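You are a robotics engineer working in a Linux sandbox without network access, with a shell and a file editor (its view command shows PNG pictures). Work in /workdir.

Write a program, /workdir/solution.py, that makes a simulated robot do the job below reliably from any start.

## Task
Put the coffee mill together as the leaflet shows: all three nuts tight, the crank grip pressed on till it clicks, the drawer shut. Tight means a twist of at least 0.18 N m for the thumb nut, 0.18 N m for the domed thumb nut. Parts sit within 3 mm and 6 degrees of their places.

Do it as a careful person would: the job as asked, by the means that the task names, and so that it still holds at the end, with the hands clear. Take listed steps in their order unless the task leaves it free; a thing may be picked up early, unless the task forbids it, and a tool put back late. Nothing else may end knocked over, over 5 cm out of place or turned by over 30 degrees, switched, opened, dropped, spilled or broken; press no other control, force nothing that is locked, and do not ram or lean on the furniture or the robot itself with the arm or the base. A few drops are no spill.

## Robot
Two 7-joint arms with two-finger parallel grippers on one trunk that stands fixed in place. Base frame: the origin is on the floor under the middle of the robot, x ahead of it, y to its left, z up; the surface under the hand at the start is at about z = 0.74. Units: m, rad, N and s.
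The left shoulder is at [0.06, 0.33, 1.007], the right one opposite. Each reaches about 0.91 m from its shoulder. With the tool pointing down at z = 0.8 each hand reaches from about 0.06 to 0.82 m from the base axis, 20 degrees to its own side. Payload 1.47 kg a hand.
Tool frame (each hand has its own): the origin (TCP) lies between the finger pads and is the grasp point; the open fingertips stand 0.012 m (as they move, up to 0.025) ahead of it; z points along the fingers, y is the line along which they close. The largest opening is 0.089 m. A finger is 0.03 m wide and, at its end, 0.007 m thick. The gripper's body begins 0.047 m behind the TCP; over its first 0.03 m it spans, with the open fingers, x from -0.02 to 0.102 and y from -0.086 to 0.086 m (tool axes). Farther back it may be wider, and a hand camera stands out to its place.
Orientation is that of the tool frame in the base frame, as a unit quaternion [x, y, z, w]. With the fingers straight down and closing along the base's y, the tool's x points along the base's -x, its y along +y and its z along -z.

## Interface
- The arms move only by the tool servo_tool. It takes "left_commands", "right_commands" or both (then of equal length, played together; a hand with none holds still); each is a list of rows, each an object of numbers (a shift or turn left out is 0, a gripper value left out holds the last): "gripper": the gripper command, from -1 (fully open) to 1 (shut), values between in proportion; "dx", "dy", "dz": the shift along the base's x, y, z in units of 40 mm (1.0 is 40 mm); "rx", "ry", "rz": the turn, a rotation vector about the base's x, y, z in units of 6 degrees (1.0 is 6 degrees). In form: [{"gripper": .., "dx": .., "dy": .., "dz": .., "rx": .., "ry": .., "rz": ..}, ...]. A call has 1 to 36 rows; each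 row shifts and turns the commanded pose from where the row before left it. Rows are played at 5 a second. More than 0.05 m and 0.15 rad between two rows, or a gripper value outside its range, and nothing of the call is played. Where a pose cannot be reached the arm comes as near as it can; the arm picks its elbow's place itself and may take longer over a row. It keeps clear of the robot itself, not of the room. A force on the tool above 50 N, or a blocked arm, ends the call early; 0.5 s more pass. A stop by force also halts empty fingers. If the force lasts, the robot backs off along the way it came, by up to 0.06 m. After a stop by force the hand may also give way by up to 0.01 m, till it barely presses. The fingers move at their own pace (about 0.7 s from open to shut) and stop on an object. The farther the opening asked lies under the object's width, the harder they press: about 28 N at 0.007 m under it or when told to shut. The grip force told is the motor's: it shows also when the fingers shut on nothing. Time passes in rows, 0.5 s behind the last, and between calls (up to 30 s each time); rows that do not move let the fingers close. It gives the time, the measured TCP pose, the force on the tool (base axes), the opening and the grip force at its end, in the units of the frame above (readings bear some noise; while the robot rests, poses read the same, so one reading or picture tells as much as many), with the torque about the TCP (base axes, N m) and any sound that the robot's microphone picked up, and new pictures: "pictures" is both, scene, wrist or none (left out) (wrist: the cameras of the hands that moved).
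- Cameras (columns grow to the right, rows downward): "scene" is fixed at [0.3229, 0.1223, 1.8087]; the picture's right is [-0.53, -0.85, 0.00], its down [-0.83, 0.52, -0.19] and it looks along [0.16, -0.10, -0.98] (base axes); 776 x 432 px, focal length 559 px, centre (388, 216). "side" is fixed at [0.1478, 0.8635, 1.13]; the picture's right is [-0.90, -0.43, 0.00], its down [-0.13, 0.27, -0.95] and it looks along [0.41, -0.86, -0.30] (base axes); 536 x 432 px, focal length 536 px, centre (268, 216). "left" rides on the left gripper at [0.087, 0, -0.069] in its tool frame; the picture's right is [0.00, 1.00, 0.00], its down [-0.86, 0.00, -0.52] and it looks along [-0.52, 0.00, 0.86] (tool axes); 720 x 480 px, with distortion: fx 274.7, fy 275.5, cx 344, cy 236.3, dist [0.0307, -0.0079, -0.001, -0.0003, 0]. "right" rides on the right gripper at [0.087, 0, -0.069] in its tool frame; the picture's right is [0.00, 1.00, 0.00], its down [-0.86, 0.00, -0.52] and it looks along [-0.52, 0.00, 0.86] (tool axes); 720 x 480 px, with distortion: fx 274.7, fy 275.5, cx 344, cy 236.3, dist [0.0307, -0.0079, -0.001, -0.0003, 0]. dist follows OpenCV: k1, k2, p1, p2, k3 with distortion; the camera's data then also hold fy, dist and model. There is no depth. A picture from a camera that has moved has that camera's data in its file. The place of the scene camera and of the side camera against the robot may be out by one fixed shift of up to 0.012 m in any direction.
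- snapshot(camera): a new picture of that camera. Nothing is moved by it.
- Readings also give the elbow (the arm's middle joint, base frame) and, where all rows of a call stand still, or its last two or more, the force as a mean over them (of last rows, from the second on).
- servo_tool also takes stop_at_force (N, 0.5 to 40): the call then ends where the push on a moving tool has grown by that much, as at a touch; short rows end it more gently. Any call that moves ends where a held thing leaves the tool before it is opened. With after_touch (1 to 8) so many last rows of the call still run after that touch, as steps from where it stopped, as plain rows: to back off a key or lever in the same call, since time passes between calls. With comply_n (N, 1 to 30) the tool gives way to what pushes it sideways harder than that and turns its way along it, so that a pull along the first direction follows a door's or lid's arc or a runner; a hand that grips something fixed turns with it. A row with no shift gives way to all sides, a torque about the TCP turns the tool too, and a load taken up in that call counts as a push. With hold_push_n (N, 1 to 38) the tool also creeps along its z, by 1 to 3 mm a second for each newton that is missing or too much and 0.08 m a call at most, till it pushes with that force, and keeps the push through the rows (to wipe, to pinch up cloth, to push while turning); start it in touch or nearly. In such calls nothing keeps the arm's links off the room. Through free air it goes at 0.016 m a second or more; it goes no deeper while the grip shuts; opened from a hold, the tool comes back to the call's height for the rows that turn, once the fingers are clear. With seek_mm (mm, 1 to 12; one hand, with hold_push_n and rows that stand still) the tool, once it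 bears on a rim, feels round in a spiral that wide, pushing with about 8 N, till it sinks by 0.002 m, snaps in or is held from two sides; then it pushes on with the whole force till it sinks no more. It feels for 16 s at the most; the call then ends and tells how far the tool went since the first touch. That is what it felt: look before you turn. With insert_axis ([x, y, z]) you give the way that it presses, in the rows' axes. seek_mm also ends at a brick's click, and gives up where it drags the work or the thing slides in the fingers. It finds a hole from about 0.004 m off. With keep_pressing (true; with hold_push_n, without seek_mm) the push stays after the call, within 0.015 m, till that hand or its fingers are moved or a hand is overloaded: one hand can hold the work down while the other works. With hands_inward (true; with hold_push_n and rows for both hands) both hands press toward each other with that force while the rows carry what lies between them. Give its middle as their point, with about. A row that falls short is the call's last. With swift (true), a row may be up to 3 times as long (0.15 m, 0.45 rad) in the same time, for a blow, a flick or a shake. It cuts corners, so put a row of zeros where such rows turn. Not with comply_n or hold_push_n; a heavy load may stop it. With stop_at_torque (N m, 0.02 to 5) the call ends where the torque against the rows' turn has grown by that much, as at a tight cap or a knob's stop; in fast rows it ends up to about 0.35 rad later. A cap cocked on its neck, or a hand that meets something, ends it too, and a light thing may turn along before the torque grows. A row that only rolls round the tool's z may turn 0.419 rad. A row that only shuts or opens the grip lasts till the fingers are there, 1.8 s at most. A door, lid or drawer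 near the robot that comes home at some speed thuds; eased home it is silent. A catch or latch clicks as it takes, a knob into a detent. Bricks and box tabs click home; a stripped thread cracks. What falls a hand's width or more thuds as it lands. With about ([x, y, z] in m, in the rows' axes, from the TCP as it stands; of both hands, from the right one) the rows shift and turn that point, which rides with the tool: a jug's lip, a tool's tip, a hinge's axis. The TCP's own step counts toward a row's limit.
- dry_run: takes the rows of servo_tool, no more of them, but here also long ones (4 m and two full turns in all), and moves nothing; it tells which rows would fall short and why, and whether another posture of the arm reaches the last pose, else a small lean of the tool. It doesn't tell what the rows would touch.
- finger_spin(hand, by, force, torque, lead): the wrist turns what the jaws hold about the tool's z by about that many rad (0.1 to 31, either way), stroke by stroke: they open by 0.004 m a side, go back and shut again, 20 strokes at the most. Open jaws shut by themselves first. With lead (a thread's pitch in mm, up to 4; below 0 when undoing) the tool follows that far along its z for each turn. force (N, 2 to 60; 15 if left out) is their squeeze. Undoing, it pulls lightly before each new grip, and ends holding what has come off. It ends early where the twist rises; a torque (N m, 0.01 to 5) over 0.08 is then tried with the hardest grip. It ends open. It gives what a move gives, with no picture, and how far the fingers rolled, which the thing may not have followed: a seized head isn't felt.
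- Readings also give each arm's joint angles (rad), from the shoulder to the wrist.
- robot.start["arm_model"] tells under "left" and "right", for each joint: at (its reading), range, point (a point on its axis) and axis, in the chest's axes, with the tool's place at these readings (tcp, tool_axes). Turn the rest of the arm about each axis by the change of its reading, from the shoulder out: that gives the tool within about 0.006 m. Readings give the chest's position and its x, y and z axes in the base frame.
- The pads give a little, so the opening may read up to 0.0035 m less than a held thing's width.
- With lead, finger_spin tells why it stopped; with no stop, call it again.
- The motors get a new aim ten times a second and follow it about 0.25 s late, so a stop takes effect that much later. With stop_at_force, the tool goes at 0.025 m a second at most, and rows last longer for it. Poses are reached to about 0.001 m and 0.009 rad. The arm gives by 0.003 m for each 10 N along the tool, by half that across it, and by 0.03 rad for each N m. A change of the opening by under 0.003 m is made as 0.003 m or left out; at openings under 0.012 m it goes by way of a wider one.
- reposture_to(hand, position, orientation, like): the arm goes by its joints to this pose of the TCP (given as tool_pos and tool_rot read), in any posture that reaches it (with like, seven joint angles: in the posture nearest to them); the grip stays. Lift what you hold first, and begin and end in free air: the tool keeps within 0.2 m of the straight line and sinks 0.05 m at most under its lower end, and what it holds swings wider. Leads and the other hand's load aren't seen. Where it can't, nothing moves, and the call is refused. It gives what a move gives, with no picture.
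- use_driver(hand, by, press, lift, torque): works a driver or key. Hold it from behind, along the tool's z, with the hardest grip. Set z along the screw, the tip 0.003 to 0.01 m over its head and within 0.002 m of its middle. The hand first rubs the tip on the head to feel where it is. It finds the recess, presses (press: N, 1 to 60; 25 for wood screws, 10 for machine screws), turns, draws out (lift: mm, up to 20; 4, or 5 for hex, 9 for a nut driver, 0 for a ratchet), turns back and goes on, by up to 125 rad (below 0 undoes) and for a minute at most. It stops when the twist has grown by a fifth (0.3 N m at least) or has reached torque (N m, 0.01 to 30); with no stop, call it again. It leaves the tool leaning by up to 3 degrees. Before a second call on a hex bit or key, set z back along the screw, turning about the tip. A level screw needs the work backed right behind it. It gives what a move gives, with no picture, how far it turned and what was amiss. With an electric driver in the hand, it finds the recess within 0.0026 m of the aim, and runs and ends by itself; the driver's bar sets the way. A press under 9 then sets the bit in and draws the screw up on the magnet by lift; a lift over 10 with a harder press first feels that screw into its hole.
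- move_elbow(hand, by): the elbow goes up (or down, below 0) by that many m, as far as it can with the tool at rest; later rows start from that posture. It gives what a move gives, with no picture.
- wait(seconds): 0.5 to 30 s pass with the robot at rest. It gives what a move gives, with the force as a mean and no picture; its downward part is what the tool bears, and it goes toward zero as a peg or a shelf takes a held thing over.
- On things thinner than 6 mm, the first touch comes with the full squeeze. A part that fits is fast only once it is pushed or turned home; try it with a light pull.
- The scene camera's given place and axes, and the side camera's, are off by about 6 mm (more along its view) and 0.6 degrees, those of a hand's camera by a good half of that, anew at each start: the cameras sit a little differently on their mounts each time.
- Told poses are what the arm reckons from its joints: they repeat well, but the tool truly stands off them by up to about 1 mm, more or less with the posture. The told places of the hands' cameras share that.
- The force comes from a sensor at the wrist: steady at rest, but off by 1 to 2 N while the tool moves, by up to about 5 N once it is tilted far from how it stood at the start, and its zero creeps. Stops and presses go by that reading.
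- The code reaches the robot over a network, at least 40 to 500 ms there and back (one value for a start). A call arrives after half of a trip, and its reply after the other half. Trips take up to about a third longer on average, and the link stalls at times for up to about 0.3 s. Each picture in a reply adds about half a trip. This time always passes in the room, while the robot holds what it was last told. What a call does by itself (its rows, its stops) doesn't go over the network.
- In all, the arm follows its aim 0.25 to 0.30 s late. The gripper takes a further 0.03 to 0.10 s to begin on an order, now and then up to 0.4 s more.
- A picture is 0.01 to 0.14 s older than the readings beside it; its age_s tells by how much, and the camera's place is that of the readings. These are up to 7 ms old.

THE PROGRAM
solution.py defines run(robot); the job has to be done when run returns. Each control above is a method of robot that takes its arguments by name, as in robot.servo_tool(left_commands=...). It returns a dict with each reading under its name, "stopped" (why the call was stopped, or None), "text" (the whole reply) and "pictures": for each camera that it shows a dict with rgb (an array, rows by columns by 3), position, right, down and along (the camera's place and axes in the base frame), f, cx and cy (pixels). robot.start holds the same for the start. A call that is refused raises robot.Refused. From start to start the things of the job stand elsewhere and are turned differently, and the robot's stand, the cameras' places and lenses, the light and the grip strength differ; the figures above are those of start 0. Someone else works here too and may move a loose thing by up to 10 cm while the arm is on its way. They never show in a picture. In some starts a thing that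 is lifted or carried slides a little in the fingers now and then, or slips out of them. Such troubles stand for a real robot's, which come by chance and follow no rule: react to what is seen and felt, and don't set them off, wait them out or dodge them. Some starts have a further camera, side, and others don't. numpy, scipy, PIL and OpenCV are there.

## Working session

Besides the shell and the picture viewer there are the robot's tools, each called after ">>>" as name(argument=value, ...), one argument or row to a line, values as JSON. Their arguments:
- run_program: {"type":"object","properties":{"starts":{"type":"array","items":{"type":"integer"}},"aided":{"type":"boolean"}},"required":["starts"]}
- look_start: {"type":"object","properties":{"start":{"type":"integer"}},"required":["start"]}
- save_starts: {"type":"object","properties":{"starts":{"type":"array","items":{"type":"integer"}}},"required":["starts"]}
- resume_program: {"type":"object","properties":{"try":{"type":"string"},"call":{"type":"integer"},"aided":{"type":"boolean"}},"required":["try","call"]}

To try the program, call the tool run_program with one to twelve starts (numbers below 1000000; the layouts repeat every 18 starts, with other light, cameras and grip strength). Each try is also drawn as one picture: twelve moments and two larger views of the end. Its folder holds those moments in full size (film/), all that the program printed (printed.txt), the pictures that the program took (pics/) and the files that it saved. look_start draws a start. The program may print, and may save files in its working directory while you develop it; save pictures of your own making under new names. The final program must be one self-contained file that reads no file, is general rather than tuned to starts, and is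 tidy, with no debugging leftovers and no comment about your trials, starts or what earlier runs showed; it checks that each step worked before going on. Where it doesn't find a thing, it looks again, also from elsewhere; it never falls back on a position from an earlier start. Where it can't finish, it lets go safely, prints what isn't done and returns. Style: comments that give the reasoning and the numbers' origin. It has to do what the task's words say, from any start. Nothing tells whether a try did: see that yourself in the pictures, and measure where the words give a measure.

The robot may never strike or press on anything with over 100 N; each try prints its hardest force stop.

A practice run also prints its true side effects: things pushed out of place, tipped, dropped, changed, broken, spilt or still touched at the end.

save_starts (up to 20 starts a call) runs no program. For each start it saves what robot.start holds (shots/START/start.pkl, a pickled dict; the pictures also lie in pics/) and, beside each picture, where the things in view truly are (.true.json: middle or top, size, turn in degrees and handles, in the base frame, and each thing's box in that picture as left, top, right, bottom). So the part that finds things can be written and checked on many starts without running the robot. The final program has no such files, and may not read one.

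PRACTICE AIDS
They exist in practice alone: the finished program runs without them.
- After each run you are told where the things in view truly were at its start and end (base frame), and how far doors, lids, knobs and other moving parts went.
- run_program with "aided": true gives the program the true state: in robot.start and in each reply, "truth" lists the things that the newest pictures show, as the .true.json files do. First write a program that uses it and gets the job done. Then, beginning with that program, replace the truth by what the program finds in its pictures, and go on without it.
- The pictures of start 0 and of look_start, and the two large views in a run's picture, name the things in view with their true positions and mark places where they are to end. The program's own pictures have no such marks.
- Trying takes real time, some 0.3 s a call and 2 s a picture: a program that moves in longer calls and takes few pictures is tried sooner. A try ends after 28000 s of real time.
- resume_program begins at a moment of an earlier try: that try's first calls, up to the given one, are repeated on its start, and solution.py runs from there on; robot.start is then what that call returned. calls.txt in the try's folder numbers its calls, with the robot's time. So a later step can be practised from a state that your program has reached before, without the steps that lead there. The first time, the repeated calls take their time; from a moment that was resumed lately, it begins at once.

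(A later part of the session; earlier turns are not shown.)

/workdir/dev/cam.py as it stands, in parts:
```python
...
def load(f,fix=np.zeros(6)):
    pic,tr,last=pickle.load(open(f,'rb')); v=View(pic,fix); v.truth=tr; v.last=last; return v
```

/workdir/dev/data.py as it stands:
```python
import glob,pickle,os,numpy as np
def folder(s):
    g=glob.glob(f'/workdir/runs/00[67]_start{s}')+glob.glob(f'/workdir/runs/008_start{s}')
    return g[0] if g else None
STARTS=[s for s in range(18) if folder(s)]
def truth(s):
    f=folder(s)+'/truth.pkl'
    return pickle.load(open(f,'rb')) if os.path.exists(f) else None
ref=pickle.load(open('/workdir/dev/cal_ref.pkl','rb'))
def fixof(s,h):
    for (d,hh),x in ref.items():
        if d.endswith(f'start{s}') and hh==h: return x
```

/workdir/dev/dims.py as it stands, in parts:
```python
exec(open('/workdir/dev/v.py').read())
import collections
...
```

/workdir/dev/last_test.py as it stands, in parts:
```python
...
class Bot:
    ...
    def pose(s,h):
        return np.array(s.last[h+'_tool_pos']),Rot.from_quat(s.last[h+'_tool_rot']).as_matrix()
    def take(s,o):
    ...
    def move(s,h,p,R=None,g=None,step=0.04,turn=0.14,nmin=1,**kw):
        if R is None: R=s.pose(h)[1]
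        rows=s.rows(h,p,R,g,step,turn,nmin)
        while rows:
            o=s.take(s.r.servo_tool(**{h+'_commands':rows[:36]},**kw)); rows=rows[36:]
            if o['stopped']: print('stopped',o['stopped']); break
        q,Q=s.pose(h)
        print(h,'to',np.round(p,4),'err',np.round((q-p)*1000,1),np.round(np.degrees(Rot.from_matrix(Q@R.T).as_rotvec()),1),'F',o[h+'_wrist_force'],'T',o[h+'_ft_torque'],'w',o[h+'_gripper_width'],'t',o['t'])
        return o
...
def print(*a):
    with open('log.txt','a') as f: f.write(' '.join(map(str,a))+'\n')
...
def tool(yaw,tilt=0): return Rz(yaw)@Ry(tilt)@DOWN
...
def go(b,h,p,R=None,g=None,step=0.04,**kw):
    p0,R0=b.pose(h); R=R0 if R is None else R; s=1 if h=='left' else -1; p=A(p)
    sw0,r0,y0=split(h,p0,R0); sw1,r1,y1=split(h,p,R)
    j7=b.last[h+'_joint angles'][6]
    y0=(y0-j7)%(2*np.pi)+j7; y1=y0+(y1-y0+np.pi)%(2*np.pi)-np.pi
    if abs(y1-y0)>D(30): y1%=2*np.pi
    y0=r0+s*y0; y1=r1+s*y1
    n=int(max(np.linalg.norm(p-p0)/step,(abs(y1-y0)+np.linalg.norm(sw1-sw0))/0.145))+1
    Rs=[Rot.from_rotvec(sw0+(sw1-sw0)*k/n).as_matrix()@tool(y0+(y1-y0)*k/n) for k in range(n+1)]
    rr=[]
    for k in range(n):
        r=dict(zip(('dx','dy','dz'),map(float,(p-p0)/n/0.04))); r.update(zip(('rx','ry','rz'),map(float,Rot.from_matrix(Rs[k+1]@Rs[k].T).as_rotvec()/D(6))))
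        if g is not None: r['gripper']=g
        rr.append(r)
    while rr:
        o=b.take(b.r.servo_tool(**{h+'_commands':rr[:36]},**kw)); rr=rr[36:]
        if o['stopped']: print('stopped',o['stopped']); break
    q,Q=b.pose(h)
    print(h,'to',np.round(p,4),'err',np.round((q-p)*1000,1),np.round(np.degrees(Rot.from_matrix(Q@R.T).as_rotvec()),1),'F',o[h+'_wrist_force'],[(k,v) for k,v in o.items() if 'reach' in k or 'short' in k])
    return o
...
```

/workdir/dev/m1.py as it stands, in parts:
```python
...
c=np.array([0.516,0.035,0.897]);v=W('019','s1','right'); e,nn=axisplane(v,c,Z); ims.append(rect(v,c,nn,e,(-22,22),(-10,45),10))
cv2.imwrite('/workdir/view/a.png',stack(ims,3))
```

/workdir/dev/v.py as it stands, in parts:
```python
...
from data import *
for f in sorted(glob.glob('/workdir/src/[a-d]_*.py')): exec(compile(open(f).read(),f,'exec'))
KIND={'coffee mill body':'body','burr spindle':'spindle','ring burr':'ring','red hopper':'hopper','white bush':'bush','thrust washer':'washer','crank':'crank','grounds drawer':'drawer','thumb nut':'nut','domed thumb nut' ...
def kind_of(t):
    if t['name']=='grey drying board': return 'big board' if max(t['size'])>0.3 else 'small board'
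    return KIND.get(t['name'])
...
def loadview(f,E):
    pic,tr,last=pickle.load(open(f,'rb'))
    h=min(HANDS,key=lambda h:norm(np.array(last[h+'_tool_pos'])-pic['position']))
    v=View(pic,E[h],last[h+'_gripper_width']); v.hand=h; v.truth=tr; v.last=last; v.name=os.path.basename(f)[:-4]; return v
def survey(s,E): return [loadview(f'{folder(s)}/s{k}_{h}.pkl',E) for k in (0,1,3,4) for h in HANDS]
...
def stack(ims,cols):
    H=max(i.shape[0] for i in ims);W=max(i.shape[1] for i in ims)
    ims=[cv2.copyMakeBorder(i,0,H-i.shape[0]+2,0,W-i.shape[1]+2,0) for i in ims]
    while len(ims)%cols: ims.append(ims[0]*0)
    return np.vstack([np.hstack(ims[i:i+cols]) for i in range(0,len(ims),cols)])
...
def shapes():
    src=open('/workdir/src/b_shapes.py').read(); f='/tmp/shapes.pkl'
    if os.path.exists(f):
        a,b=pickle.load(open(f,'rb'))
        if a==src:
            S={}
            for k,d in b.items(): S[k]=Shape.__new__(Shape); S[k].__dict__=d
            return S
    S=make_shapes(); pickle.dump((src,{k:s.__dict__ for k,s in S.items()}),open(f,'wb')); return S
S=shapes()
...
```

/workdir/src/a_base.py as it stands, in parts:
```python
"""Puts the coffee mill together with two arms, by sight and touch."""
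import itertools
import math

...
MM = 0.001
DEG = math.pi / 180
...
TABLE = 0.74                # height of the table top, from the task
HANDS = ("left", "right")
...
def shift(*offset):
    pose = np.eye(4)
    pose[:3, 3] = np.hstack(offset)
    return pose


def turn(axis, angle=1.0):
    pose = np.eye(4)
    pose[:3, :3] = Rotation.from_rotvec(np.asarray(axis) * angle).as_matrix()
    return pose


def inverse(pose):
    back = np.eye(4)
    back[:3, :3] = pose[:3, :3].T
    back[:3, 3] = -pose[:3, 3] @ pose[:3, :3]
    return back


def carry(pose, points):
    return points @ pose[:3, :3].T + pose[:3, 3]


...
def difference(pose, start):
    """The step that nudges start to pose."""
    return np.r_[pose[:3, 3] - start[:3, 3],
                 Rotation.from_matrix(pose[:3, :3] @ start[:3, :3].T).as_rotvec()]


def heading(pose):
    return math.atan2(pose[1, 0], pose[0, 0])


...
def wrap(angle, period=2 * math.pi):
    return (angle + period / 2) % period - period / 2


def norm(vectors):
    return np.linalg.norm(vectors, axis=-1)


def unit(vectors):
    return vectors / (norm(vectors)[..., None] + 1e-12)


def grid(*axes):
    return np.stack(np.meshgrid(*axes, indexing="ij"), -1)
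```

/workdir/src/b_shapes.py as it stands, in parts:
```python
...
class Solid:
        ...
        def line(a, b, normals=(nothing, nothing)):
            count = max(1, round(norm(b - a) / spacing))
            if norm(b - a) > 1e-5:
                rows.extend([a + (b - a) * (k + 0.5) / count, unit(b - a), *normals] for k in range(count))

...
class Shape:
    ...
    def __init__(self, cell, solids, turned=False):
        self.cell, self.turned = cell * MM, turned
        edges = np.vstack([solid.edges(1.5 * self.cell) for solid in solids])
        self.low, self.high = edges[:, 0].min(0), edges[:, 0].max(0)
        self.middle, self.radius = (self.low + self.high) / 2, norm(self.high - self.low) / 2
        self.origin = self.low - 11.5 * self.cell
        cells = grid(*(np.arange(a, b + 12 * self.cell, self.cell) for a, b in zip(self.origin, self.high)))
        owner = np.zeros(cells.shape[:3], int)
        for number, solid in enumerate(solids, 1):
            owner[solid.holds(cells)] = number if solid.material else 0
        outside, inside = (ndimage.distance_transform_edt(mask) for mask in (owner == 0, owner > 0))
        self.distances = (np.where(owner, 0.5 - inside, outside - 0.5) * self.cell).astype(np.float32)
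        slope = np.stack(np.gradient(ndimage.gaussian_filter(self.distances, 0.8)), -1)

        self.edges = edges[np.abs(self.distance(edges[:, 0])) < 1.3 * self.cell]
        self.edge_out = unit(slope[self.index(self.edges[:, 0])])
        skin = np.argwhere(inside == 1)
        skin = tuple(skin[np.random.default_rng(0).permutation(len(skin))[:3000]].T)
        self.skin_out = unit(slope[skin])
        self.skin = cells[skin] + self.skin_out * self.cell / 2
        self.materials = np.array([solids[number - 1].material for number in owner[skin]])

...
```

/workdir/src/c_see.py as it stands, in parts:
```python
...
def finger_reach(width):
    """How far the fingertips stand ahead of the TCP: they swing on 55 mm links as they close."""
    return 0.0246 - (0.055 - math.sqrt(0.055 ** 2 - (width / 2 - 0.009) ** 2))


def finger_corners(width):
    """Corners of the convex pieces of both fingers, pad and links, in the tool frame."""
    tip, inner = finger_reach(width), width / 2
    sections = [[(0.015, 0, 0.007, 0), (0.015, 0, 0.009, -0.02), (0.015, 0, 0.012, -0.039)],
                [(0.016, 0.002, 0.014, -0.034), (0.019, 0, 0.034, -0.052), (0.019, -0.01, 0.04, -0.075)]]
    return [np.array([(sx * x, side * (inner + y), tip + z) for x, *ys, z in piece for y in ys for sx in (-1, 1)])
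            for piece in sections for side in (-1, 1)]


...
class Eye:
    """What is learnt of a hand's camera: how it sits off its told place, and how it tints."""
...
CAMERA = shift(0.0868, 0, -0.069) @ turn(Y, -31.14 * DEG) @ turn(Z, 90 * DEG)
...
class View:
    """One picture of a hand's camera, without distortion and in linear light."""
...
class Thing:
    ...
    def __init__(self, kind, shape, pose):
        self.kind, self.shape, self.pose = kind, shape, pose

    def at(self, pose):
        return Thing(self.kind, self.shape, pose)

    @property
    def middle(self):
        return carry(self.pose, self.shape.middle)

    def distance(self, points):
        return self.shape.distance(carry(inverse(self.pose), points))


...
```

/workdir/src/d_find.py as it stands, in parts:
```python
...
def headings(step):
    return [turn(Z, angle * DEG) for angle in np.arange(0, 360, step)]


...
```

View /workdir/start0/pics/000_scene.png

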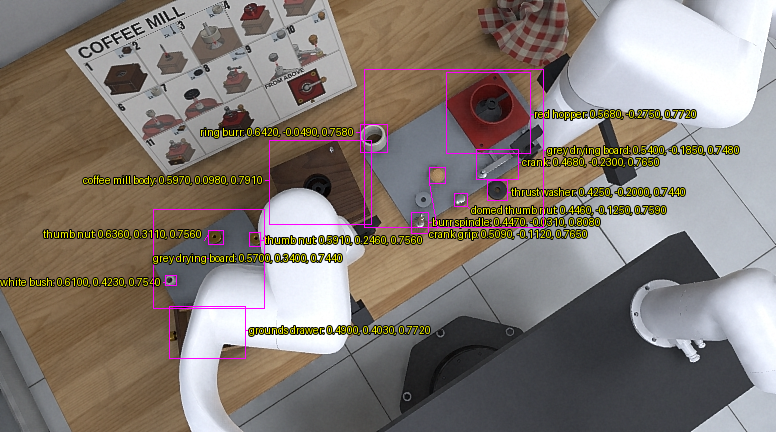

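View /workdir/start0/pics/000_side.png

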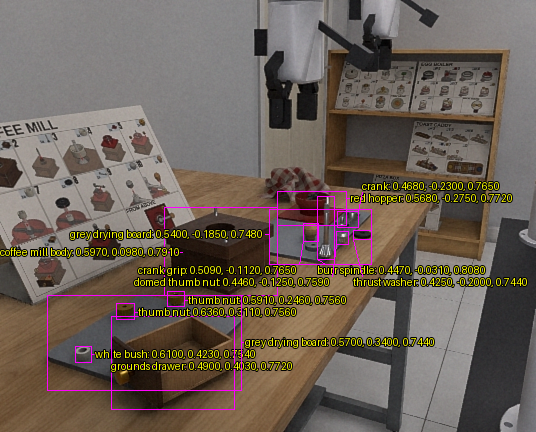

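```bash
cd /workdir; cat > /tmp/lay2.py <<'E'
exec(open('/workdir/dev/v.py').read())
P=pickle.load(open('dev/poses.pkl','rb'))
col={'body':(30,50,90),'hopper':(40,40,200),'drawer':(120,180,230),'spindle':(255,120,0),'crank':(255,0,160),'ring':(255,255,255),'washer':(0,0,0),'grip':(0,140,255),'dome':(255,255,0),'nut':(0,230,230),'bush':(0,255,0),'big board':(150,150,150),'small board':(150,150,150),'leaflet':(230,230,230)}
ims=[]
for s in P:
    im=np.full((290,480,3),(90,130,170),np.uint8); sc=400
    px=lambda p:np.c_[(0.65-p[:,1])*sc,(1.0-p[:,0])*sc].astype(int)
    for k,p in sorted(P[s],key=lambda a:('board' not in a[0],carry(a[1],S[a[0]].middle)[2])):
        q=px(carry(p,S[k].skin))
        if k in('crank',):
            for a in q: cv2.circle(im,tuple(a.tolist()),0,col[k],-1)
        else: cv2.fillConvexPoly(im,cv2.convexHull(q),col[k])
        if k in('body','drawer'): a=px(carry(p,np.array([[0,0,0],[0,-0.08,0]]))); cv2.line(im,tuple(a[0].tolist()),tuple(a[1].tolist()),(0,255,255),1)
    for y in(0.33,-0.33): cv2.circle(im,tuple(px(np.array([[0.06,y]]))[0].tolist()),int(0.715*sc),(0,0,0),1)
    cv2.putText(im,str(s),(5,20),0,0.6,(255,255,255),2); ims.append(im)
cv2.imwrite('view/a.png',stack(ims,4)); print(list(P))
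E
python /tmp/lay2.py
```

```text
[0, 1, 2, 3, 4, 5, 6, 7, 8, 9, 10, 11, 12, 13, 16, 17]
```

View /workdir/view/a.png

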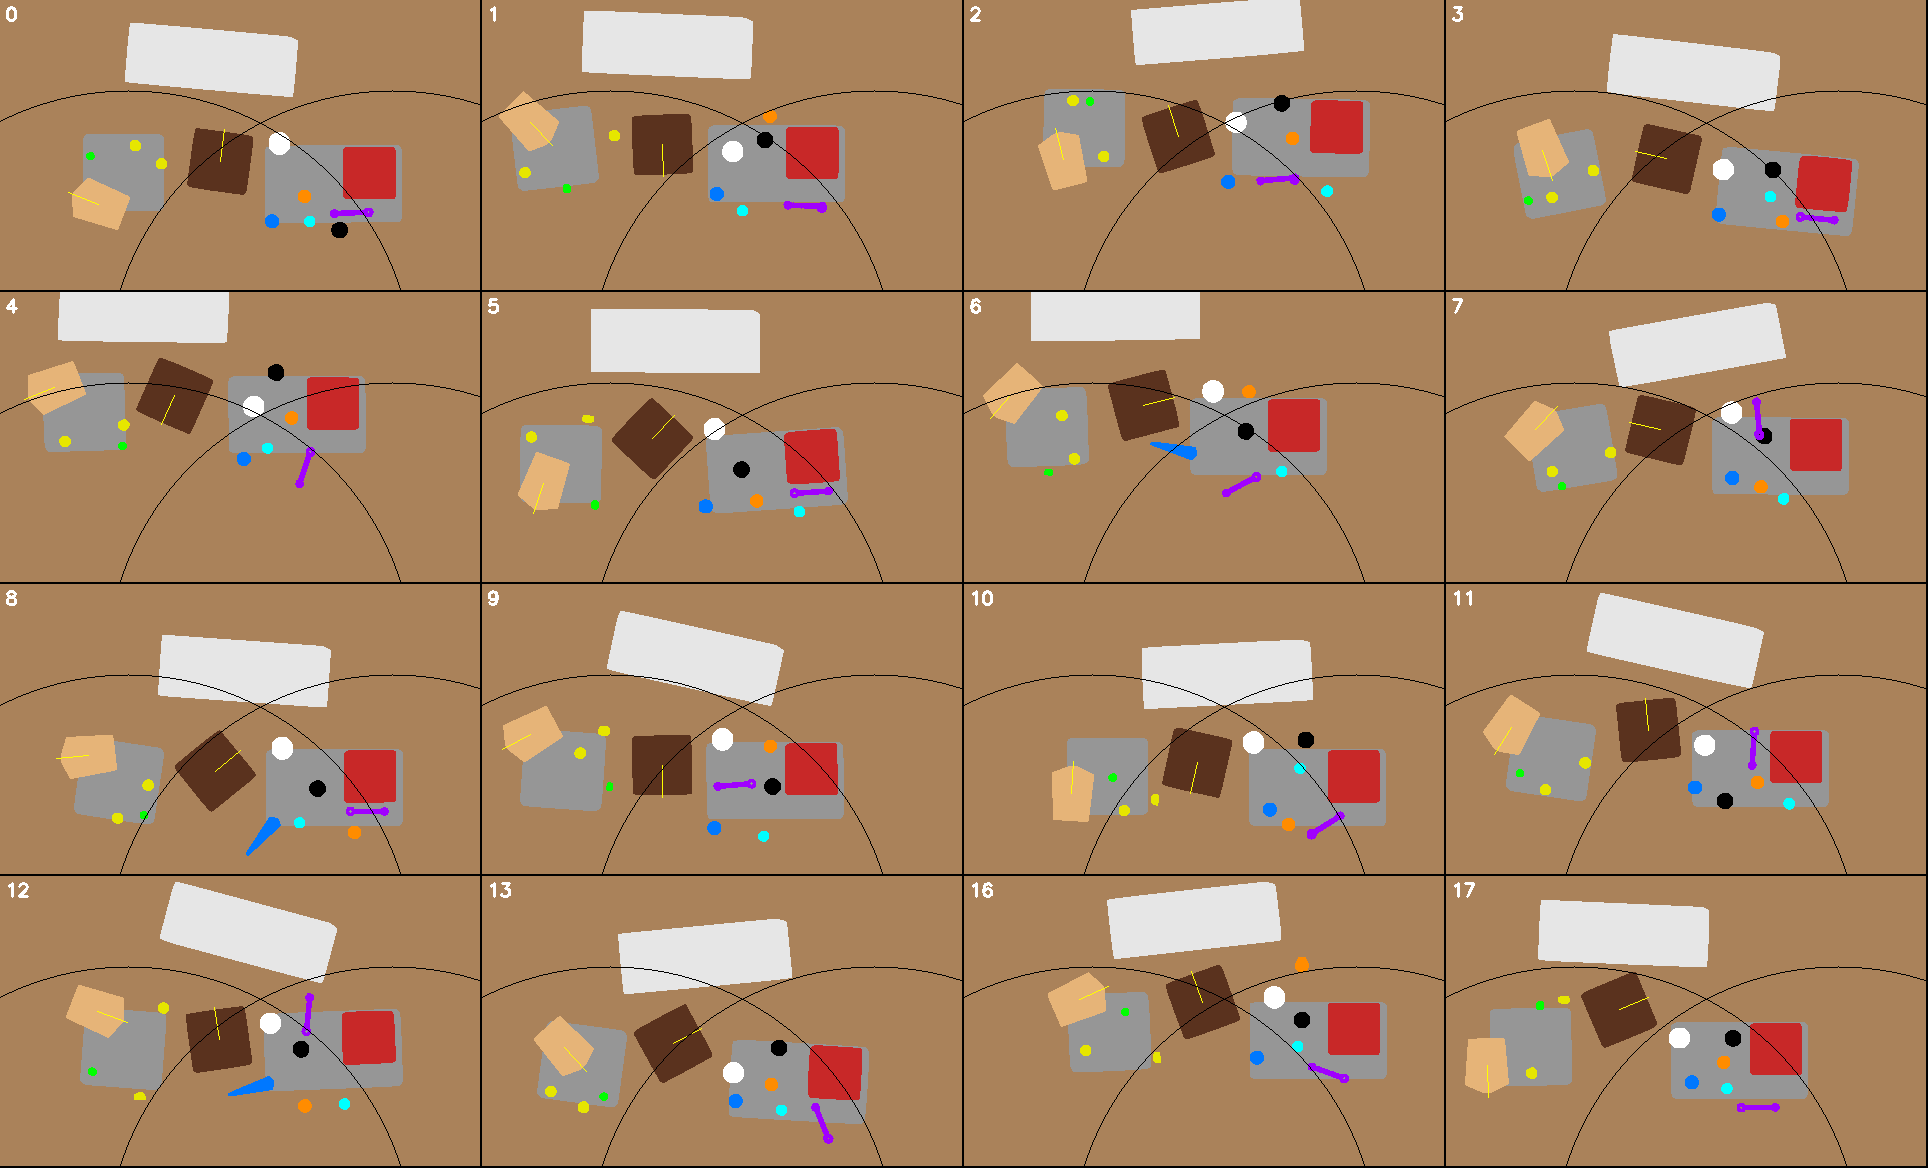

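```bash
cd /workdir; cat > /tmp/am.py <<'E'
exec(open('/workdir/dev/v.py').read())
st=pickle.load(open('shots/0/start.pkl','rb')); np.set_printoptions(precision=4,suppress=True)
for h in HANDS:
    m=st['arm_model'][h]; print(type(m), m.keys() if isinstance(m,dict) else len(m))
    J=m['joints'] if 'joints' in m else None
    if J is None: print(m); break
    T=np.eye(4)
    for j in J:
        print(carry(T,np.array(j['point'])),T[:3,:3]@j['axis'],j['range'])
        T=T@shift(j['point'])@turn(j['axis'],-j['at'])@shift(-np.array(j['point']))
    print('tcp',carry(T,np.array(m['tcp'])),T[:3,:3]@np.array(m['tool_axes']).T)
E
python /tmp/am.py; grep -h "stopped" runs/0[0-2]*/log.txt | sed 's/[0-9.]\+/N/g' | cut -c1-150 | sort | uniq -c | sort -rn | head; grep -h -o "> [0-9.]* [a-z][^[]*" runs/0[0-2]*/log.txt | sed 's/[0-9.]\+/N/g' | sort | uniq -c | sort -rn | head; grep -h -i "dry\|short" runs/0[0-2]*/log.txt runs/0[0-2]*/printed.txt | cut -c1-400 | head -8
```

```text
<class 'dict'> dict_keys(['at', 'range', 'point', 'axis', 'slides', 'tcp', 'tool_axes'])
{'at': [1.457, -0.32114, -0.87965, 2.04971, -0.25464, 1.30952, -2.47086], 'range': [[-3.05433, 3.05433], [-2.02458, 2.05949], [-3.05433, 3.05433], [-0.05236, 3.15905], [-3.05433, 3.05433], [-1.65806, 3.10669], [-3.05433, 3.05433]], 'point': [[0.06, 0.33, 0.0], [0.06, 0.33, 0.0], [0.0495, 0.4219, 0.278], [0.0933, 0.3949, 0.2886], [0.3799, 0.1926, 0.2724], [0.3799, 0.1926, 0.2724], [0.4394, 0.1454, 0.1754]], 'axis': [[0.0, 0.0, -1.0], [0.9935, 0.1136, 0.0], [0.0359, -0.3137, -0.9489], [0.5502, 0.7988, -0.2433], [-0.7569, 0.6002, 0.2587], [0.6213, 0.7836, 0.0], [0.0003, -0.0003, 1.0]], 'slides': [False, False, False, False, False, False, False], 'tcp': [0.4393, 0.1455, 0.0256], 'tool_axes': [[-1.0, -0.0003, 0.0003], [-0.0003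, 1.0, 0.0003], [-0.0003, 0.0003, -1.0]]}
      8 stopped stopped in row N (right hand): the force on the tool changed by as much as was asked; the commanded pose now lies on the row's line, as far al
      6 stopped stopped in row N (left hand): the force on the tool changed by as much as was asked; the commanded pose now lies on the row's line, as far alo
      3    > N stopped in row N (left hand): the torque grew by the amount asked; the commanded pose is now the measured one [N, N, N] F [-N, N, -N] T [-N, -N
      2    > N stopped in row N (left hand): the torque grew by the amount asked; the commanded pose is now the measured one [N, N, N] F [-N, N, N] T [N, -N, 
      2    > N stopped in row N (left hand): the torque grew by the amount asked; the commanded pose is now the measured one [N, N, N] F [-N, N, N] T [-N, -N,
      1    > N stopped in row N (left hand): the torque grew by the amount asked; the commanded pose is now the measured one [N, N, N] F [N, N, N] T [-N, N, -
      1    > N stopped in row N (left hand): the torque grew by the amount asked; the commanded pose is now the measured one [N, N, N] F [-N, N, N] T [-N, N, 
      1    > N stopped in row N (left hand): the torque grew by the amount asked; the commanded pose is now the measured one [N, N, N] F [-N, -N, N] T [N, -N,
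     10 > N stopped in row N (left hand): the torque grew by the amount asked; the commanded pose is now the measured one 
   > 367.4 None [0.5317, 0.1198, 0.9477] F [-0.9, -0.8, 0.3] T [-0.05, 0.02, -0.01] w 0.0248 21.6 {'left hand out of reach, approached as far as the arm can': 'row 3 (row 3: joint 7 at its end (1 is at the shoulder); short by 0.0 m and 0.314 rad)', "left joints allow a turn about the tool's z of": [0.0, -6.283]}
   > 380.7 None [0.5315, 0.1197, 0.9473] F [-2.9, -2.0, 1.2] T [-0.09, 0.03, 0.0] w 0.0248 21.2 {'left hand out of reach, approached as far as the arm can': 'row 3 (row 3: joint 7 at its end (1 is at the shoulder); short by 0.0 m and 0.314 rad)', "left joints allow a turn about the tool's z of": [0.0, -6.283]}
left to [0.6544 0.255  0.86  ] err [-46.8   1.1  48.8] [69.4  2.2 65.2] F [0.2, 0.2, -0.3] [('left hand out of reach, approached as far as the arm can', 'row 1 (row 1: the arm is stretched; short by 0.005 m and 0.087 rad)')]
[{'name': 'coffee mill body', 'centre': [0.532, 0.112, 0.791], 'size': [0.145, 0.145, 0.102], 'yaw': 39.0, 'tilt': 0, 'foot_top_z': [0.74, 0.842]}, {'name': 'burr spindle', 'centre': [0.367, -0.004, 0.754], 'size': [0.032, 0.032, 0.12], 'yaw': -120.0, 'tilt': 101, 'foot_top_z': [0.72, 0.788]}, {'name': 'ring burr', 'centre': [0.589, -0.055, 0.759], 'size': [0.05, 0.05, 0.024], 'yaw': 70.0, 'tilt':
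right hand out of reach, approached as far as the arm can: row 1 (row 1: the arm is stretched; short by 0.016 m and 0.0 rad)
{'stopped': None, 'text': 'right hand would fall short: row 1 (row 1: joint 7 at its end (1 is at the shoulder); short by 0.71 m and 0.0 rad; no clear posture reaches the last pose from here)', 'right hand would fall short': 'row 1 (row 1: joint 7 at its end (1 is at the shoulder); short by 0.71 m and 0.0 rad; no clear posture reaches the last pose from here)', 'truth': [{'name': 'coffee mill body
```

```bash
cd /workdir; cat > /tmp/am.py <<'E'
exec(open('/workdir/dev/v.py').read())
st=pickle.load(open('shots/0/start.pkl','rb')); np.set_printoptions(precision=4,suppress=True)
for h in HANDS:
    m=st['arm_model'][h]
    T=np.eye(4)
    for at,p,a in zip(m['at'],m['point'],m['axis']):
        p=np.array(p);a=np.array(a)
        print(carry(T,p),T[:3,:3]@a)
        T=T@shift(p)@turn(a,-at)@shift(-p)
    print('tcp',carry(T,np.array(m['tcp'])),(T[:3,:3]@np.array(m['tool_axes']).T).round(2).tolist())
E
python /tmp/am.py; grep -h "^stopped" runs/0[0-2]*/log.txt | head -2; grep -n "dry_run" -r dev/*.py | head -3; grep -h "^left to\|^right to" runs/02[0-4]*/log.txt | head -30 | cut -c1-130
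```

```text
[0.06 0.33 0.  ] [ 0.  0. -1.]
[0.06 0.33 0.  ] [-0.0001  1.      0.    ]
[0.06  0.33  0.293] [ 0.0001  0.     -1.0001]
[0.1125 0.33   0.293 ] [-0.0001  1.     -0.    ]
[0.035  0.33   0.6355] [-0.  0. -1.]
[0.035  0.33   0.6355] [-0.  1. -0.]
[-0.0409  0.33    0.7325] [-0.     -0.0001 -1.    ]
tcp [-0.041   0.3299  0.8823] [[-1.0, 0.0, 0.0], [-0.0, -1.0, 0.0], [0.0, 0.0, 1.0]]
[ 0.06 -0.33  0.  ] [0. 0. 1.]
[ 0.06 -0.33  0.  ] [0. 1. 0.]
[ 0.06  -0.33   0.293] [0.     0.0001 1.    ]
[ 0.1125 -0.33    0.293 ] [-0.      1.0001 -0.    ]
[ 0.035  -0.33    0.6355] [-0.0001 -0.      1.0001]
[ 0.035  -0.33    0.6355] [-0.0001  1.     -0.    ]
[-0.0411 -0.33    0.7325] [-0.0002  0.      1.    ]
tcp [-0.0412 -0.3299  0.8823] [[-1.0, 0.0, -0.0], [-0.0, -1.0, 0.0], [-0.0, 0.0, 1.0]]
stopped stopped in row 1 (left hand): the force on the tool changed by as much as was asked; the commanded pose now lies on the row's line, as far along as the tool got
stopped stopped in row 1 (right hand): the force on the tool changed by as much as was asked; the commanded pose now lies on the row's line, as far along as the tool got
right to [0.3891 0.008  0.9792] err [ 0.5 -0.8 -0.6] [0. 0. 0.] F [0.4, -0.4, 0.0] T [-0.02, -0.01, 0.04] w 0.0461 t 528.4
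right to [ 0.42 -0.25  1.  ] err [ 0.   0.7 -0.3] [ 0.2 -0.1 -0.1] F [0.0, 0.0, 0.4] []
left to [0.532 0.32  0.92 ] err [ 0.2 -1.  -0.5] [ 0.1 -0.2 -0. ] F [-0.2, -0.3, -0.2] []
left to [0.532 0.29  0.82 ] err [0.  1.1 0.3] [-0.   0.   0.2] F [-0.2, -0.1, 0.0] []
left to [0.532 0.25  0.8  ] err [0.  0.6 0.4] [-0.  -0.1 -0.1] F [0.1, -0.4, -0.2] []
left to [0.472 0.29  0.92 ] err [ 0.2 -0.3  0.1] [-0.   0.2  0.5] F [-0.4, -0.1, -0.3] []
left to [0.4934 0.3621 0.892 ] err [-1.2 -1.4  1. ] [-0.  -0.  -0.3] F [-0.7, -0.2, 0.1] []
left to [0.4934 0.3621 0.802 ] err [-0.  -0.1 -1.4] [ 0.   0.  -0.4] F [-0.2, -0.3, -0.2] []
left to [0.4934 0.3621 0.892 ] err [-0.5  0.4  0.5] [0.1 0.1 0.2] F [-0.3, -0.1, -0.2] []
left to [0.5771 0.5416 0.892 ] err [ 0.7 -0.4  0.3] [0.2 0.4 0.1] F [-0.2, 0.1, -0.3] []
left to [0.584  0.5228 0.802 ] err [ 0.2 -0.2  0.4] [-0.2  0.1  0.1] F [-0.5, 0.2, 0.0] []
left to [0.5771 0.5416 0.922 ] err [-0.1  0.6  1. ] [ 0.1 -0.4 -0.1] F [0.2, -0.5, 0.3] []
left to [0.625 0.41  0.922] err [-1.   0.3 -1.2] [-0.  -0.1  0.3] F [-0.2, 0.3, -0.1] []
left to [0.5884 0.4403 0.92  ] err [ 0.5 -0.3 -0.3] [ 0.3 -0.3  0.1] F [0.0, -0.1, 0.1] []
left to [0.5884 0.4403 0.83  ] err [ 0.8 -0.2  1.1] [-0.1  0.1 -0. ] F [-0.1, 0.0, 0.0] []
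left to [0.5884 0.4403 0.797 ] err [-0.4 -0.6  0.6] [-0.   0.1  0. ] F [-0.3, -0.1, 0.2] []
left to [0.5884 0.4403 0.9   ] err [-0.2 -0.6 -0.1] [0.1 0.1 0. ] F [0.2, -0.2, -0.6] []
left to [0.5762 0.3033 0.9198] err [0.8 1.6 1.4] [0.1 0.1 0. ] F [0.1, 0.1, -1.0] []
left to [0.5759 0.2883 0.8058] err [1.7 1.6 6.7] [ 0.2 -0.4 -0. ] F [-1.8, 2.2, 10.9] []
left to [0.5745 0.2053 0.8058] err [ 3. 83.  6.] [0.1 0.1 0. ] F [-0.2, 0.3, 0.8] []
left to [0.5775 0.2883 0.8038] err [ 0.1 -0.3  8. ] [ 0.2 -0.2  0.1] F [-0.4, -0.2, 0.8] T [0.0, -0.03, 0.0] w 0.0041 t 586.2
left to [0.5776 0.2881 0.8618] err [ 0.2  0.1 -0.5] [0. 0. 0.] F [-0.2, -0.2, -0.3] T [0.04, -0.05, 0.0] w 0.02 t 588.2
left to [0.535 0.29  0.85 ] err [0.  0.1 0.4] [-0.  -0.2 -0. ] F [-0.1, -0.1, 0.0] []
left to [0.535 0.29  0.795] err [ 0.2 -1.1  0.4] [0.1 0.1 0. ] F [0.1, 0.0, -0.1] []
left to [0.5337 0.22   0.795 ] err [ 0.1  0.9 -0.5] [0. 0. 0.] F [-0.2, 0.1, -0.3] []
left to [0.5346 0.27   0.795 ] err [-0.6 -6.9  0.1] [-0.2 -0.1 -0.3] F [-0.4, -0.2, -0.2] []
left to [0.534  0.2631 0.9951] err [-0.2  0.4 -0.9] [ 0.2 -0.   0.1] F [-0.1, 0.2, -0.2] T [-0.02, -0.04, 0.0] w 0.04 t 607.7
left to [0.575 0.282 0.95 ] err [ 0.9 -0.6  0.3] [0.  0.  0.1] F [0.2, 0.3, 0.2] []
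left to [0.575 0.282 0.777] err [-0.7 -0.5  0.3] [-0.3 -0.  -0. ] F [-0.5, 0.7, 0.7] []
left to [0.5744 0.2822 0.927 ] err [-0.5 -0.6  0.2] [0.2 0.1 0.2] F [-0.4, 0.2, -0.5] T [-0.01, -0.09, 0.0] w 0.0244 t 571.3
```

```bash
cd /workdir
cat > src/e_arm.py <<'E'


# ---------------------------------------------------------------- the arms

class Trouble(Exception):
    """A step didn't go as it should; the message says how."""


DOWN = turn(Y, 180 * DEG)                   # the tool straight down, its camera towards the robot
SHOULDER = np.array([0.06, 0.33, 1.007])    # the left one
# From robot.start["arm_model"]: the two long links, the angle between the forearm's link and its
# axis, and where the wrist's centre lies from the TCP.
UPPER_ARM, FOREARM, KINK, WRIST_BACK, WRIST_ASIDE = 0.2977, 0.3512, 12.75 * DEG, 0.247, 0.076
ROW_UNITS = np.repeat([40 * MM, 6 * DEG], 3)


def pointing(yaw, tilt=0.0):
    """The tool turned about the vertical, with its camera's side raised by the tilt."""
    return turn(Z, yaw) @ turn(Y, tilt) @ DOWN


def swing_and_twist(tool):
    """The tool's lean from straight down as a rotation vector, and its turn about itself."""
    axis = np.cross(-Z, tool[:3, 2])
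    swing = unit(axis) * math.atan2(norm(axis), -tool[2, 2])
    return swing, heading(turn(-swing) @ tool @ DOWN)


class Posture:
    """How an arm stands, elbow up, for each of some tool poses."""

    def __init__(self, shoulder, tools):
        x, _, z, tcp = np.moveaxis(tools[..., :3, :], -1, 0)
        hinge = unit(np.cross(Z, tcp - WRIST_BACK * z - shoulder))
        for _ in range(4):      # the wrist's place and its hinge depend on each other
            aside = unit(np.cross(z, hinge))
            self.wrist = tcp - WRIST_BACK * z - WRIST_ASIDE * aside
            span, line = norm(self.wrist - shoulder), unit(self.wrist - shoulder)
            level = unit(np.cross(Z, line))
            dip = KINK + np.arccos(((span ** 2 + FOREARM ** 2 - UPPER_ARM ** 2) / (2 * span * FOREARM)).clip(-1, 1))
            self.forearm = line * np.cos(dip)[..., None] + np.cross(level, line) * np.sin(dip)[..., None]
            hinge = np.cross(self.forearm, z)
            hinge = unit(hinge * np.sign(dot(hinge, level))[..., None] + 0.1 * level)
        self.slack = UPPER_ARM + FOREARM - span
        self.bearing = np.arctan2(line[..., 1], line[..., 0])
        self.roll = np.arccos(dot(hinge, level).clip(-1, 1))                                    # joint 5
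        self.bend = np.arctan2(dot(np.cross(self.forearm, z), hinge), dot(self.forearm, z))     # joint 6
        self.twist = np.arctan2(dot(np.cross(aside, x), z), dot(aside, x))                      # joint 7


class Arm:
    """One arm with its gripper and its camera, and what it read last."""

    def __init__(self, robot, name):
        self.robot, self.name, self.side = robot, name, 1 if name == "left" else -1
        self.shoulder = SHOULDER * (1, self.side, 1)
        self.home = shift(0.34, 0.44 * self.side, 1.04) @ pointing(110 * DEG * self.side)
        self.eye, self.bias = Eye(), np.zeros(3)
        self.part = self.grasp = None       # what it holds, and the tool's pose in that part's frame
        self.read(robot.start)

    def read(self, reply):
        place, quaternion, self.force, self.torque, self.joints, self.width = (
            np.array(reply[f"{self.name}_{key}"])[()]
            for key in ("tool_pos", "tool_rot", "wrist_force", "ft_torque", "joint angles", "gripper_width"))
        self.tool = shift(place + self.bias) @ turn(Rotation.from_quat(quaternion).as_rotvec())
        self.heard = reply.get("heard") or ""
        if self.part:
            self.part.move(self.tool @ inverse(self.grasp))

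    def look(self):
        view = View(self.robot.snapshot(camera=self.name)["pictures"][self.name], self.eye, self.width)
        # The told TCP strays from the told camera by about a millimetre; things are placed by the camera.
        stray = (view.told @ inverse(CAMERA))[:3, 3] - self.tool[:3, 3]
        self.bias, self.tool = self.bias + stray, shift(stray) @ self.tool
        return view

    def rest(self, seconds=0.5):
        self.read(self.robot.wait(seconds=seconds))

    def play(self, poses, width=None, **options):
        """Takes the tool through the poses, one a row. True if a stop that was asked for ended it."""
        grip = {} if width is None else {"gripper": float(np.clip(1 - width / 0.0445, -1, 1))}
        rows = [dict(zip(("dx", "dy", "dz", "rx", "ry", "rz"), (difference(b, a) / ROW_UNITS).tolist()), **grip)
                for a, b in zip([self.tool, *poses], poses)]
        for first in range(0, len(rows), 36):
            reply = self.robot.servo_tool(**{f"{self.name}_commands": rows[first:first + 36]}, **options)
            self.read(reply)
            if reply["stopped"] and "asked" not in reply["stopped"]:
                raise Trouble(reply["stopped"])
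            if any("out of reach" in key for key in reply):
                raise Trouble(f"the {self.name} arm can't reach there")
            if reply["stopped"]:
                return True
        return False

    def path(self, start, goal, step, unwind=False):
        """Poses on the straight way, a row apart.

        Joint 7 ends 5 degrees short of a half turn to either side; with unwind the tool turns
        the way round that keeps off that gap.
        """
        (swing, twist), (last_swing, last_twist) = swing_and_twist(start), swing_and_twist(goal)
        spin, way = wrap(last_twist - twist), goal[:3, 3] - start[:3, 3]
        if unwind:
            first, last = Posture(self.shoulder, start), Posture(self.shoulder, goal)
            joint = -self.side * self.joints[6]
            needed = last.bearing - first.bearing - (last.twist - joint - wrap(first.twist - joint))
            spin = needed + wrap(spin - needed)
        count = int(max(norm(way) / step, (abs(spin) + norm(last_swing - swing)) / 0.14)) + 1
        return [shift(start[:3, 3] + share * way) @ turn(swing + share * (last_swing - swing))
                @ pointing(twist + share * spin) for share in np.arange(1, count + 1) / count]

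    def move(self, goal, width=None, step=25 * MM, **options):
        return self.play(self.path(self.tool, goal, step), width, **options)

    def feel(self, goal, force=4):
        """Moves slowly till it touches something: the reading is off by up to 2 N on the way."""
        return self.move(goal, step=5 * MM, stop_at_force=force)

    def settle(self, goal):
        """The joints move in steps of about a millimetre at the tool, so this takes a few goes."""
        for _ in range(4):
            if norm(difference(goal, self.tool) * (1, 1, 0.3, 0.08, 0.08, 0.08)) < 0.7 * MM:
                return
            self.move(goal, step=10 * MM)

    def grip(self, width):
        self.play([self.tool], width)

    def let_go(self, width):
        self.part = None
        self.grip(width)
E
cat > src/f_plan.py <<'E'


# ---------------------------------------------------------------- planning
# Every part is taken and placed from straight above, so a map of heights tells what the hand would hit.

class Relief:
    """The heights of the things on the table, each widened by several margins."""

    CELL, CORNER, SIZE = 1.5 * MM, np.array([0.05, -0.75]), np.array([740, 1070])
    MARGINS = np.array([1.5, 3, 4.5, 6, 9, 21, 60]) * MM
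    NEAR, WIDE, ARM = 4, 5, 6       # the margins for hovering, for travelling and for the forearm

    def __init__(self, things):
        heights = np.full(self.SIZE, TABLE, np.float32)
        for thing in things:
            points = carry(thing.pose, thing.shape.surface)
            np.maximum.at(heights, self.index(points), (points[:, 2] + thing.shape.cell / 2).astype(np.float32))
        self.layers = np.dstack([
            cv2.dilate(heights, cv2.getStructuringElement(cv2.MORPH_ELLIPSE if size < 20 else cv2.MORPH_RECT, (size, size)))
            for size in 2 * np.rint(self.MARGINS / self.CELL).astype(int) + 1])

    def index(self, points):
        cells = ((points[..., :2] - self.CORNER) / self.CELL + 0.5).astype(int).clip(0, self.SIZE - 1)
        return cells[..., 0], cells[..., 1]

    def heights(self, points, layer=0):
        return self.layers[(*self.index(points), layer)]

    def gap(self, points, layer):
        """How far the lowest of each set of points is above a layer."""
        return (points[..., 2] - self.heights(points, layer)).min(-1)

    def clearance(self, points):
        """How far each set of points keeps from everything; heights are known twice as well as places."""
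        gaps = (points[..., 2:] - self.layers[self.index(points)]).min(-2)
        return np.minimum(self.MARGINS, 2 * gaps).max(-1)


def spread_over(corners, pitch):
    """Points on the faces of a block with those eight corners."""
    block = np.reshape(corners, (2, 2, 2, 3))
    counts = [int(norm(np.diff(block, axis=axis)).max() / pitch) + 2 for axis in range(3)]
    shares = grid(*(np.linspace(0, 1, count) for count in counts)).reshape(-1, 3)
    shares = shares[((shares == 0) | (shares == 1)).any(1)]
    return np.einsum("ni,nj,nk,ijkc->nc", *(np.c_[1 - share, share] for share in shares.T), block)


@functools.cache
def hand_points(opening, width):
    """The hand's surface in the tool frame, at an opening, with the tips as far ahead as at the width."""
    ahead = (finger_reach(width) - finger_reach(opening)) * Z
    pieces = finger_corners(opening)
    tips = [spread_over(piece[:8] + ahead, 5 * MM) for piece in pieces[:2]]
    links = [spread_over(corners, 8 * MM) for piece in pieces for corners in (piece[:8], piece[4:])]
    palm, camera = (spread_over(grid(*spans), 9 * MM) for spans in (
        ((-0.02, 0.02), (-0.055, 0.055), (-0.047, -0.08)), ((0.066, 0.106), (-0.024, 0.024), (-0.056, -0.11))))
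    angles, backs = grid(np.arange(0, 360, 15) * DEG, np.arange(0.08, 0.19, 0.015)).reshape(-1, 2).T
    flange = np.c_[0.046 * np.cos(angles), 0.046 * np.sin(angles), -backs]
    points = np.vstack([*tips, *links, palm, camera, flange])
    return points[np.argsort(-points[:, 2])].astype(np.float32)


def placed(poses, points):
    """The points carried by each of many poses."""
    return points @ np.swapaxes(poses[..., :3, :3], -1, -2) + poses[..., None, :3, 3]


def forearm_gap(arm, tools, relief):
    """How far the wrist and the forearm, 0.055 m in radius, stay above the things."""
    stand = Posture(arm.shoulder, tools)
    spine = [stand.wrist - back * stand.forearm for back in (0, 0.06, 0.12, 0.18)]
    return relief.gap(np.stack([*spine, tools[..., :3, 3] - 0.22 * tools[..., :3, 2]], -2), relief.ARM) - 0.055


def strain(arm, tools, spare=0.0):
    """How awkward each tool pose is for the arm: about 1 if easy, endless if out of its range."""
    stand = Posture(arm.shoulder, tools)
    slack = np.minimum(stand.slack, Posture(arm.shoulder, shift(0, 0, 0.08) @ tools).slack)
    twist, tilt = np.abs(stand.twist) + spare, np.arccos(-tools[..., 2, 2].clip(-1, 1))
    cost = (0.02 / slack.clip(1e-4)) ** 2 + (twist / (150 * DEG)) ** 8 + (tilt / (40 * DEG)) ** 2 \
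        + (stand.roll / (60 * DEG)) ** 2
    # Bent by over 120 degrees the camera comes near the forearm; joint 6 ends at -95 degrees.
    able = (slack > 0.008) & (twist < 162 * DEG) & (tilt < 85 * DEG) & (np.abs(stand.bend - 20 * DEG) < 100 * DEG)
    return np.where(able, cost, np.inf)


def crowding(clearance):
    """The cost of a tight spot. Places are good to about a millimetre."""
    return np.where(clearance > 2 * MM, (6 * MM / clearance.clip(MM)) ** 2, np.inf)


def hand_clearance(arm, tools, relief, opening, width):
    """The clearance of the hand at each tool pose. The tips come first, as they rule most poses out."""
    points = hand_points(opening, width)
    clearance = np.where(forearm_gap(arm, tools, relief) > 5 * MM, relief.clearance(placed(tools, points[:60])), 0)
    hopeful = np.flatnonzero(clearance > 2 * MM)
    for some in np.array_split(hopeful, len(hopeful) // 100 + 1):
        clearance[some] = relief.clearance(placed(tools[some].astype(np.float32), points))
    return clearance


# Where the pads take each kind: its width there and places of (x, y, z, headings of the closing line).
# The body is held between its bore and a side, the drawer by a wall; lengths in mm.
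ROUND = range(0, 360, 30)
HOLDS = {
    "spindle": (9.2, [(0, 0, 55, [0]), (0, 0, 75, [0])]), "ring": (49.6, [(0, 0, 17, [0])]),
    "nut": (25, [(0, 0, 10, [0])]), "bush": (17.6, [(0, 0, 6, [0])]), "washer": (38, [(0, 0, 4.5, [0])]),
    "dome": (24.8, [(0, 0, 10, [0])]), "grip": (30, [(0, 0, 21, [0])]),
    "hopper": (21.6, [(0, 0, 43, [0, 180])]), "crank": (21.6, [(0, 0, 11, ROUND)]),
    "body": (43, [(47, 0, 80, [90, 270]), (-47, 0, 80, [90, 270]), (0, 47, 80, [0, 180]), (0, -47, 80, [0, 180])]),
    "drawer": (3.2, [(side * 41.6, y, 32, [90, 270]) for side in (-1, 1) for y in (-22, 10)] + [(0, 64.9, 32, [0, 180])]),
}
PLAY = (3.5 * MM, 7 * MM)       # how far each finger may stand off the part before and after it is held


class Grasps:
    """Ways to hold a part: tool poses in its frame, each with its cost at the narrow and the wide opening."""

    def __init__(self, part, frames=None):
        width, places = HOLDS[part.kind]
        self.width, costs = width * MM, 0
        self.openings = [round(max(self.width + 2 * play, 0.013), 4) for play in PLAY]
        if frames is None:
            # The part lies so far in from the fingertips and so far off the pads' middle.
            ways = [(x, y, z, around, tilt, depth, off) for x, y, z, arounds in places for around in arounds
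                    for tilt in (range(-165, 181, 15) if part.shape.turned else range(-45, 46, 15))
                    for depth in (2.5, 4.5, 7, 10, 14) for off in ((0,) if tilt % 180 == 0 else (-8, 0, 8))]
            frames = [shift(x * MM, y * MM, z * MM) @ pointing(around * DEG, tilt * DEG)
                      @ shift(off * MM, 0, depth * MM - finger_reach(self.width))
                      for x, y, z, around, tilt, depth, off in ways]
            tilt, depth, off = np.array(ways)[:, 4:].T
            costs = (np.minimum(np.abs(tilt), 90) / 45) ** 2 + (4 / depth) ** 2 + (off / 10) ** 2
        frames = np.array(frames)
        gaps = np.array([part.shape.distance(placed(frames, hand_points(opening, self.width))).min(-1)
                         for opening in self.openings])
        self.frames, self.costs, self.own = frames, costs, gaps


def alike(part, pose):
    """The poses that the part can't be told from; a round part starts with its y level."""
    if part.shape.turned:
        pose = pose @ turn(Z, math.atan2(pose[2, 1], pose[2, 0]))
        poses = [pose @ around for around in headings(15)]
        return poses + [pose @ part.shape.flip for pose in poses if part.kind in ("bush", "washer")]
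    return [pose, pose @ turn(Z, 180 * DEG)] if part.kind == "hopper" else [pose]


def best_holds(arm, grasps, poses, relief, spare=0.0, extra=lambda tools: 0):
    """For each grasp, the best way to have the part at one of the poses: cost, which pose, and the opening."""
    tools = np.array(poses) @ grasps.frames[:, None]
    costs = np.full((*tools.shape[:2], len(grasps.openings)), np.inf)
    # A closing line that is far from level would put one finger under the part.
    chosen = np.nonzero((np.abs(tools[..., 2, 1]) < 0.45) & (tools[..., 2, 2] < 0) & (grasps.own.max(0) > 2 * MM)[:, None])
    base = strain(arm, tools[chosen], spare) + extra(tools[chosen])
    chosen, base = tuple(index[base < np.inf] for index in chosen), base[base < np.inf]
    for k, opening in enumerate(grasps.openings):
        clearance = hand_clearance(arm, tools[chosen], relief, opening, grasps.width)
        costs[(*chosen, k)] = base + crowding(clearance) + 0.3 * crowding(grasps.own[k, chosen[0]])
    flat = costs.reshape(len(costs), -1)
    which, opening = np.unravel_index(flat.argmin(1), costs.shape[1:])
    return flat.min(1), which, np.array(grasps.openings)[opening]
E
python - <<'E'
import re
p='/workdir/src/a_base.py'; s=open(p).read()
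s=s.replace("import itertools\n","import functools\nimport itertools\n")
s=s.replace('''def norm(vectors):''','''def dot(a, b):
    return (a * b).sum(-1)


def norm(vectors):''')
open(p,'w').write(s)
p='/workdir/src/b_shapes.py'; s=open(p).read()
s=s.replace('''        skin = np.argwhere(inside == 1)
''','''        self.surface = cells[inside == 1]
        self.flip = shift(2 * self.middle) @ turn(Y, 180 * DEG)
        skin = np.argwhere(inside == 1)
''')
open(p,'w').write(s)
p='/workdir/src/c_see.py'; s=open(p).read()
s=s.replace('''        self.kind, self.shape, self.pose = kind, shape, pose

''','''        self.kind, self.shape, self.pose = kind, shape, pose
        self.riders = []        # the parts that are mounted on it

    def move(self, pose):
        for rider in self.riders:
            rider.pose = pose @ inverse(self.pose) @ rider.pose
        self.pose = pose

''')
s=s.replace("(0.019, -0.01, 0.04, -0.075)","(0.019, 0, 0.04, -0.075)")
open(p,'w').write(s)
p='/workdir/dev/v.py'; s=open(p).read()
s=s.replace("[a-d]_*.py","[a-z]_*.py"); open(p,'w').write(s)
E
cat > /tmp/p1.py <<'E'
exec(open('/workdir/dev/v.py').read())
np.set_printoptions(precision=2,suppress=True,linewidth=160)
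n=0
for f in sorted(glob.glob('runs/007_start5/*.pkl'))[::3]+sorted(glob.glob('runs/01[5-9]_start3/*.pkl'))[::2]:
    if 'truth' in f: continue
    pic,tr,last=pickle.load(open(f,'rb'))
    h=min(HANDS,key=lambda h:norm(np.array(last[h+'_tool_pos'])-pic['position'])); s=1 if h=='left' else -1
    T=shift(last[h+'_tool_pos'])@turn(Rotation.from_quat(last[h+'_tool_rot']).as_rotvec()); P=Posture(SHOULDER*(1,s,1),T); j=np.array(last[h+'_joint angles'])
    print(h[0],j,'|',np.array([P.slack,P.roll,P.bend,-s*P.twist]),round(math.acos(-T[2,2])/DEG))
print(len(hand_points(0.04,0.025)))
E
python /tmp/p1.py | tail -42
```

```text
r [ 0.39  0.5   0.35  1.48 -0.18  1.18 -1.78] | [ 0.09  0.    1.17 -1.89] 0
l [ 0.79  0.49 -0.71  1.6   0.34  1.18 -1.92] | [ 0.11  0.    1.14 -1.7 ] 0
r [ 0.15  0.29  0.33  1.87 -0.11  1.01 -1.83] | [ 0.17  0.    1.   -1.91] 1
r [ 0.15 -0.07  0.34  2.29  0.02  0.9  -1.71] | [ 0.27  0.    0.9  -1.69] 0
r [-0.01  0.4   0.17  1.7  -0.07  1.05 -1.85] | [ 0.13  0.    1.05 -1.89] 0
r [ 0.55  1.14  0.12  0.49 -0.05  1.47 -0.78] | [ 0.    0.05  1.48 -0.8 ] 4
l [ 0.45  0.47 -0.78  1.88  0.83  0.87 -1.47] | [ 0.18  0.37  0.71 -1.2 ] 20Traceback (most recent call last):
  File "/tmp/p1.py", line 9, in <module>
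    print(h[0],j,'|',np.array([P.slack,P.roll,P.bend,-s*P.twist]),round(math.acos(-T[2,2])/DEG))
                                                                        ~~~~~~~~~^^^^^^^^^
ValueError: math domain error
```

```bash
cd /workdir; sed -i 's/math.acos(-T\[2,2\])/math.acos(min(1,-T[2,2]))/; s#runs/007_start5/\*.pkl.))\[::3\]#runs/007_start[456]/*.pkl'"'"'))[::4]#' /tmp/p1.py; python /tmp/p1.py | awk '$NF>10' | tail -32
```

```text
r [ 0.27  0.3  -0.1   2.22  1.64  1.23 -2.49] | [ 0.17  1.46 -1.27  0.47] 75
r [ 0.35  0.39 -0.03  2.14  1.76  1.13 -2.51] | [ 0.15  1.35 -1.21  0.47] 75
r [ 0.73  0.68  0.62  2.21 -2.14  1.83  2.66] | [ 0.15  1.14 -1.57 -0.26] 95
r [ 0.89  0.81  0.45  2.13 -2.12  1.83  2.76] | [ 0.12  1.14 -1.58 -0.22] 95
1606
```

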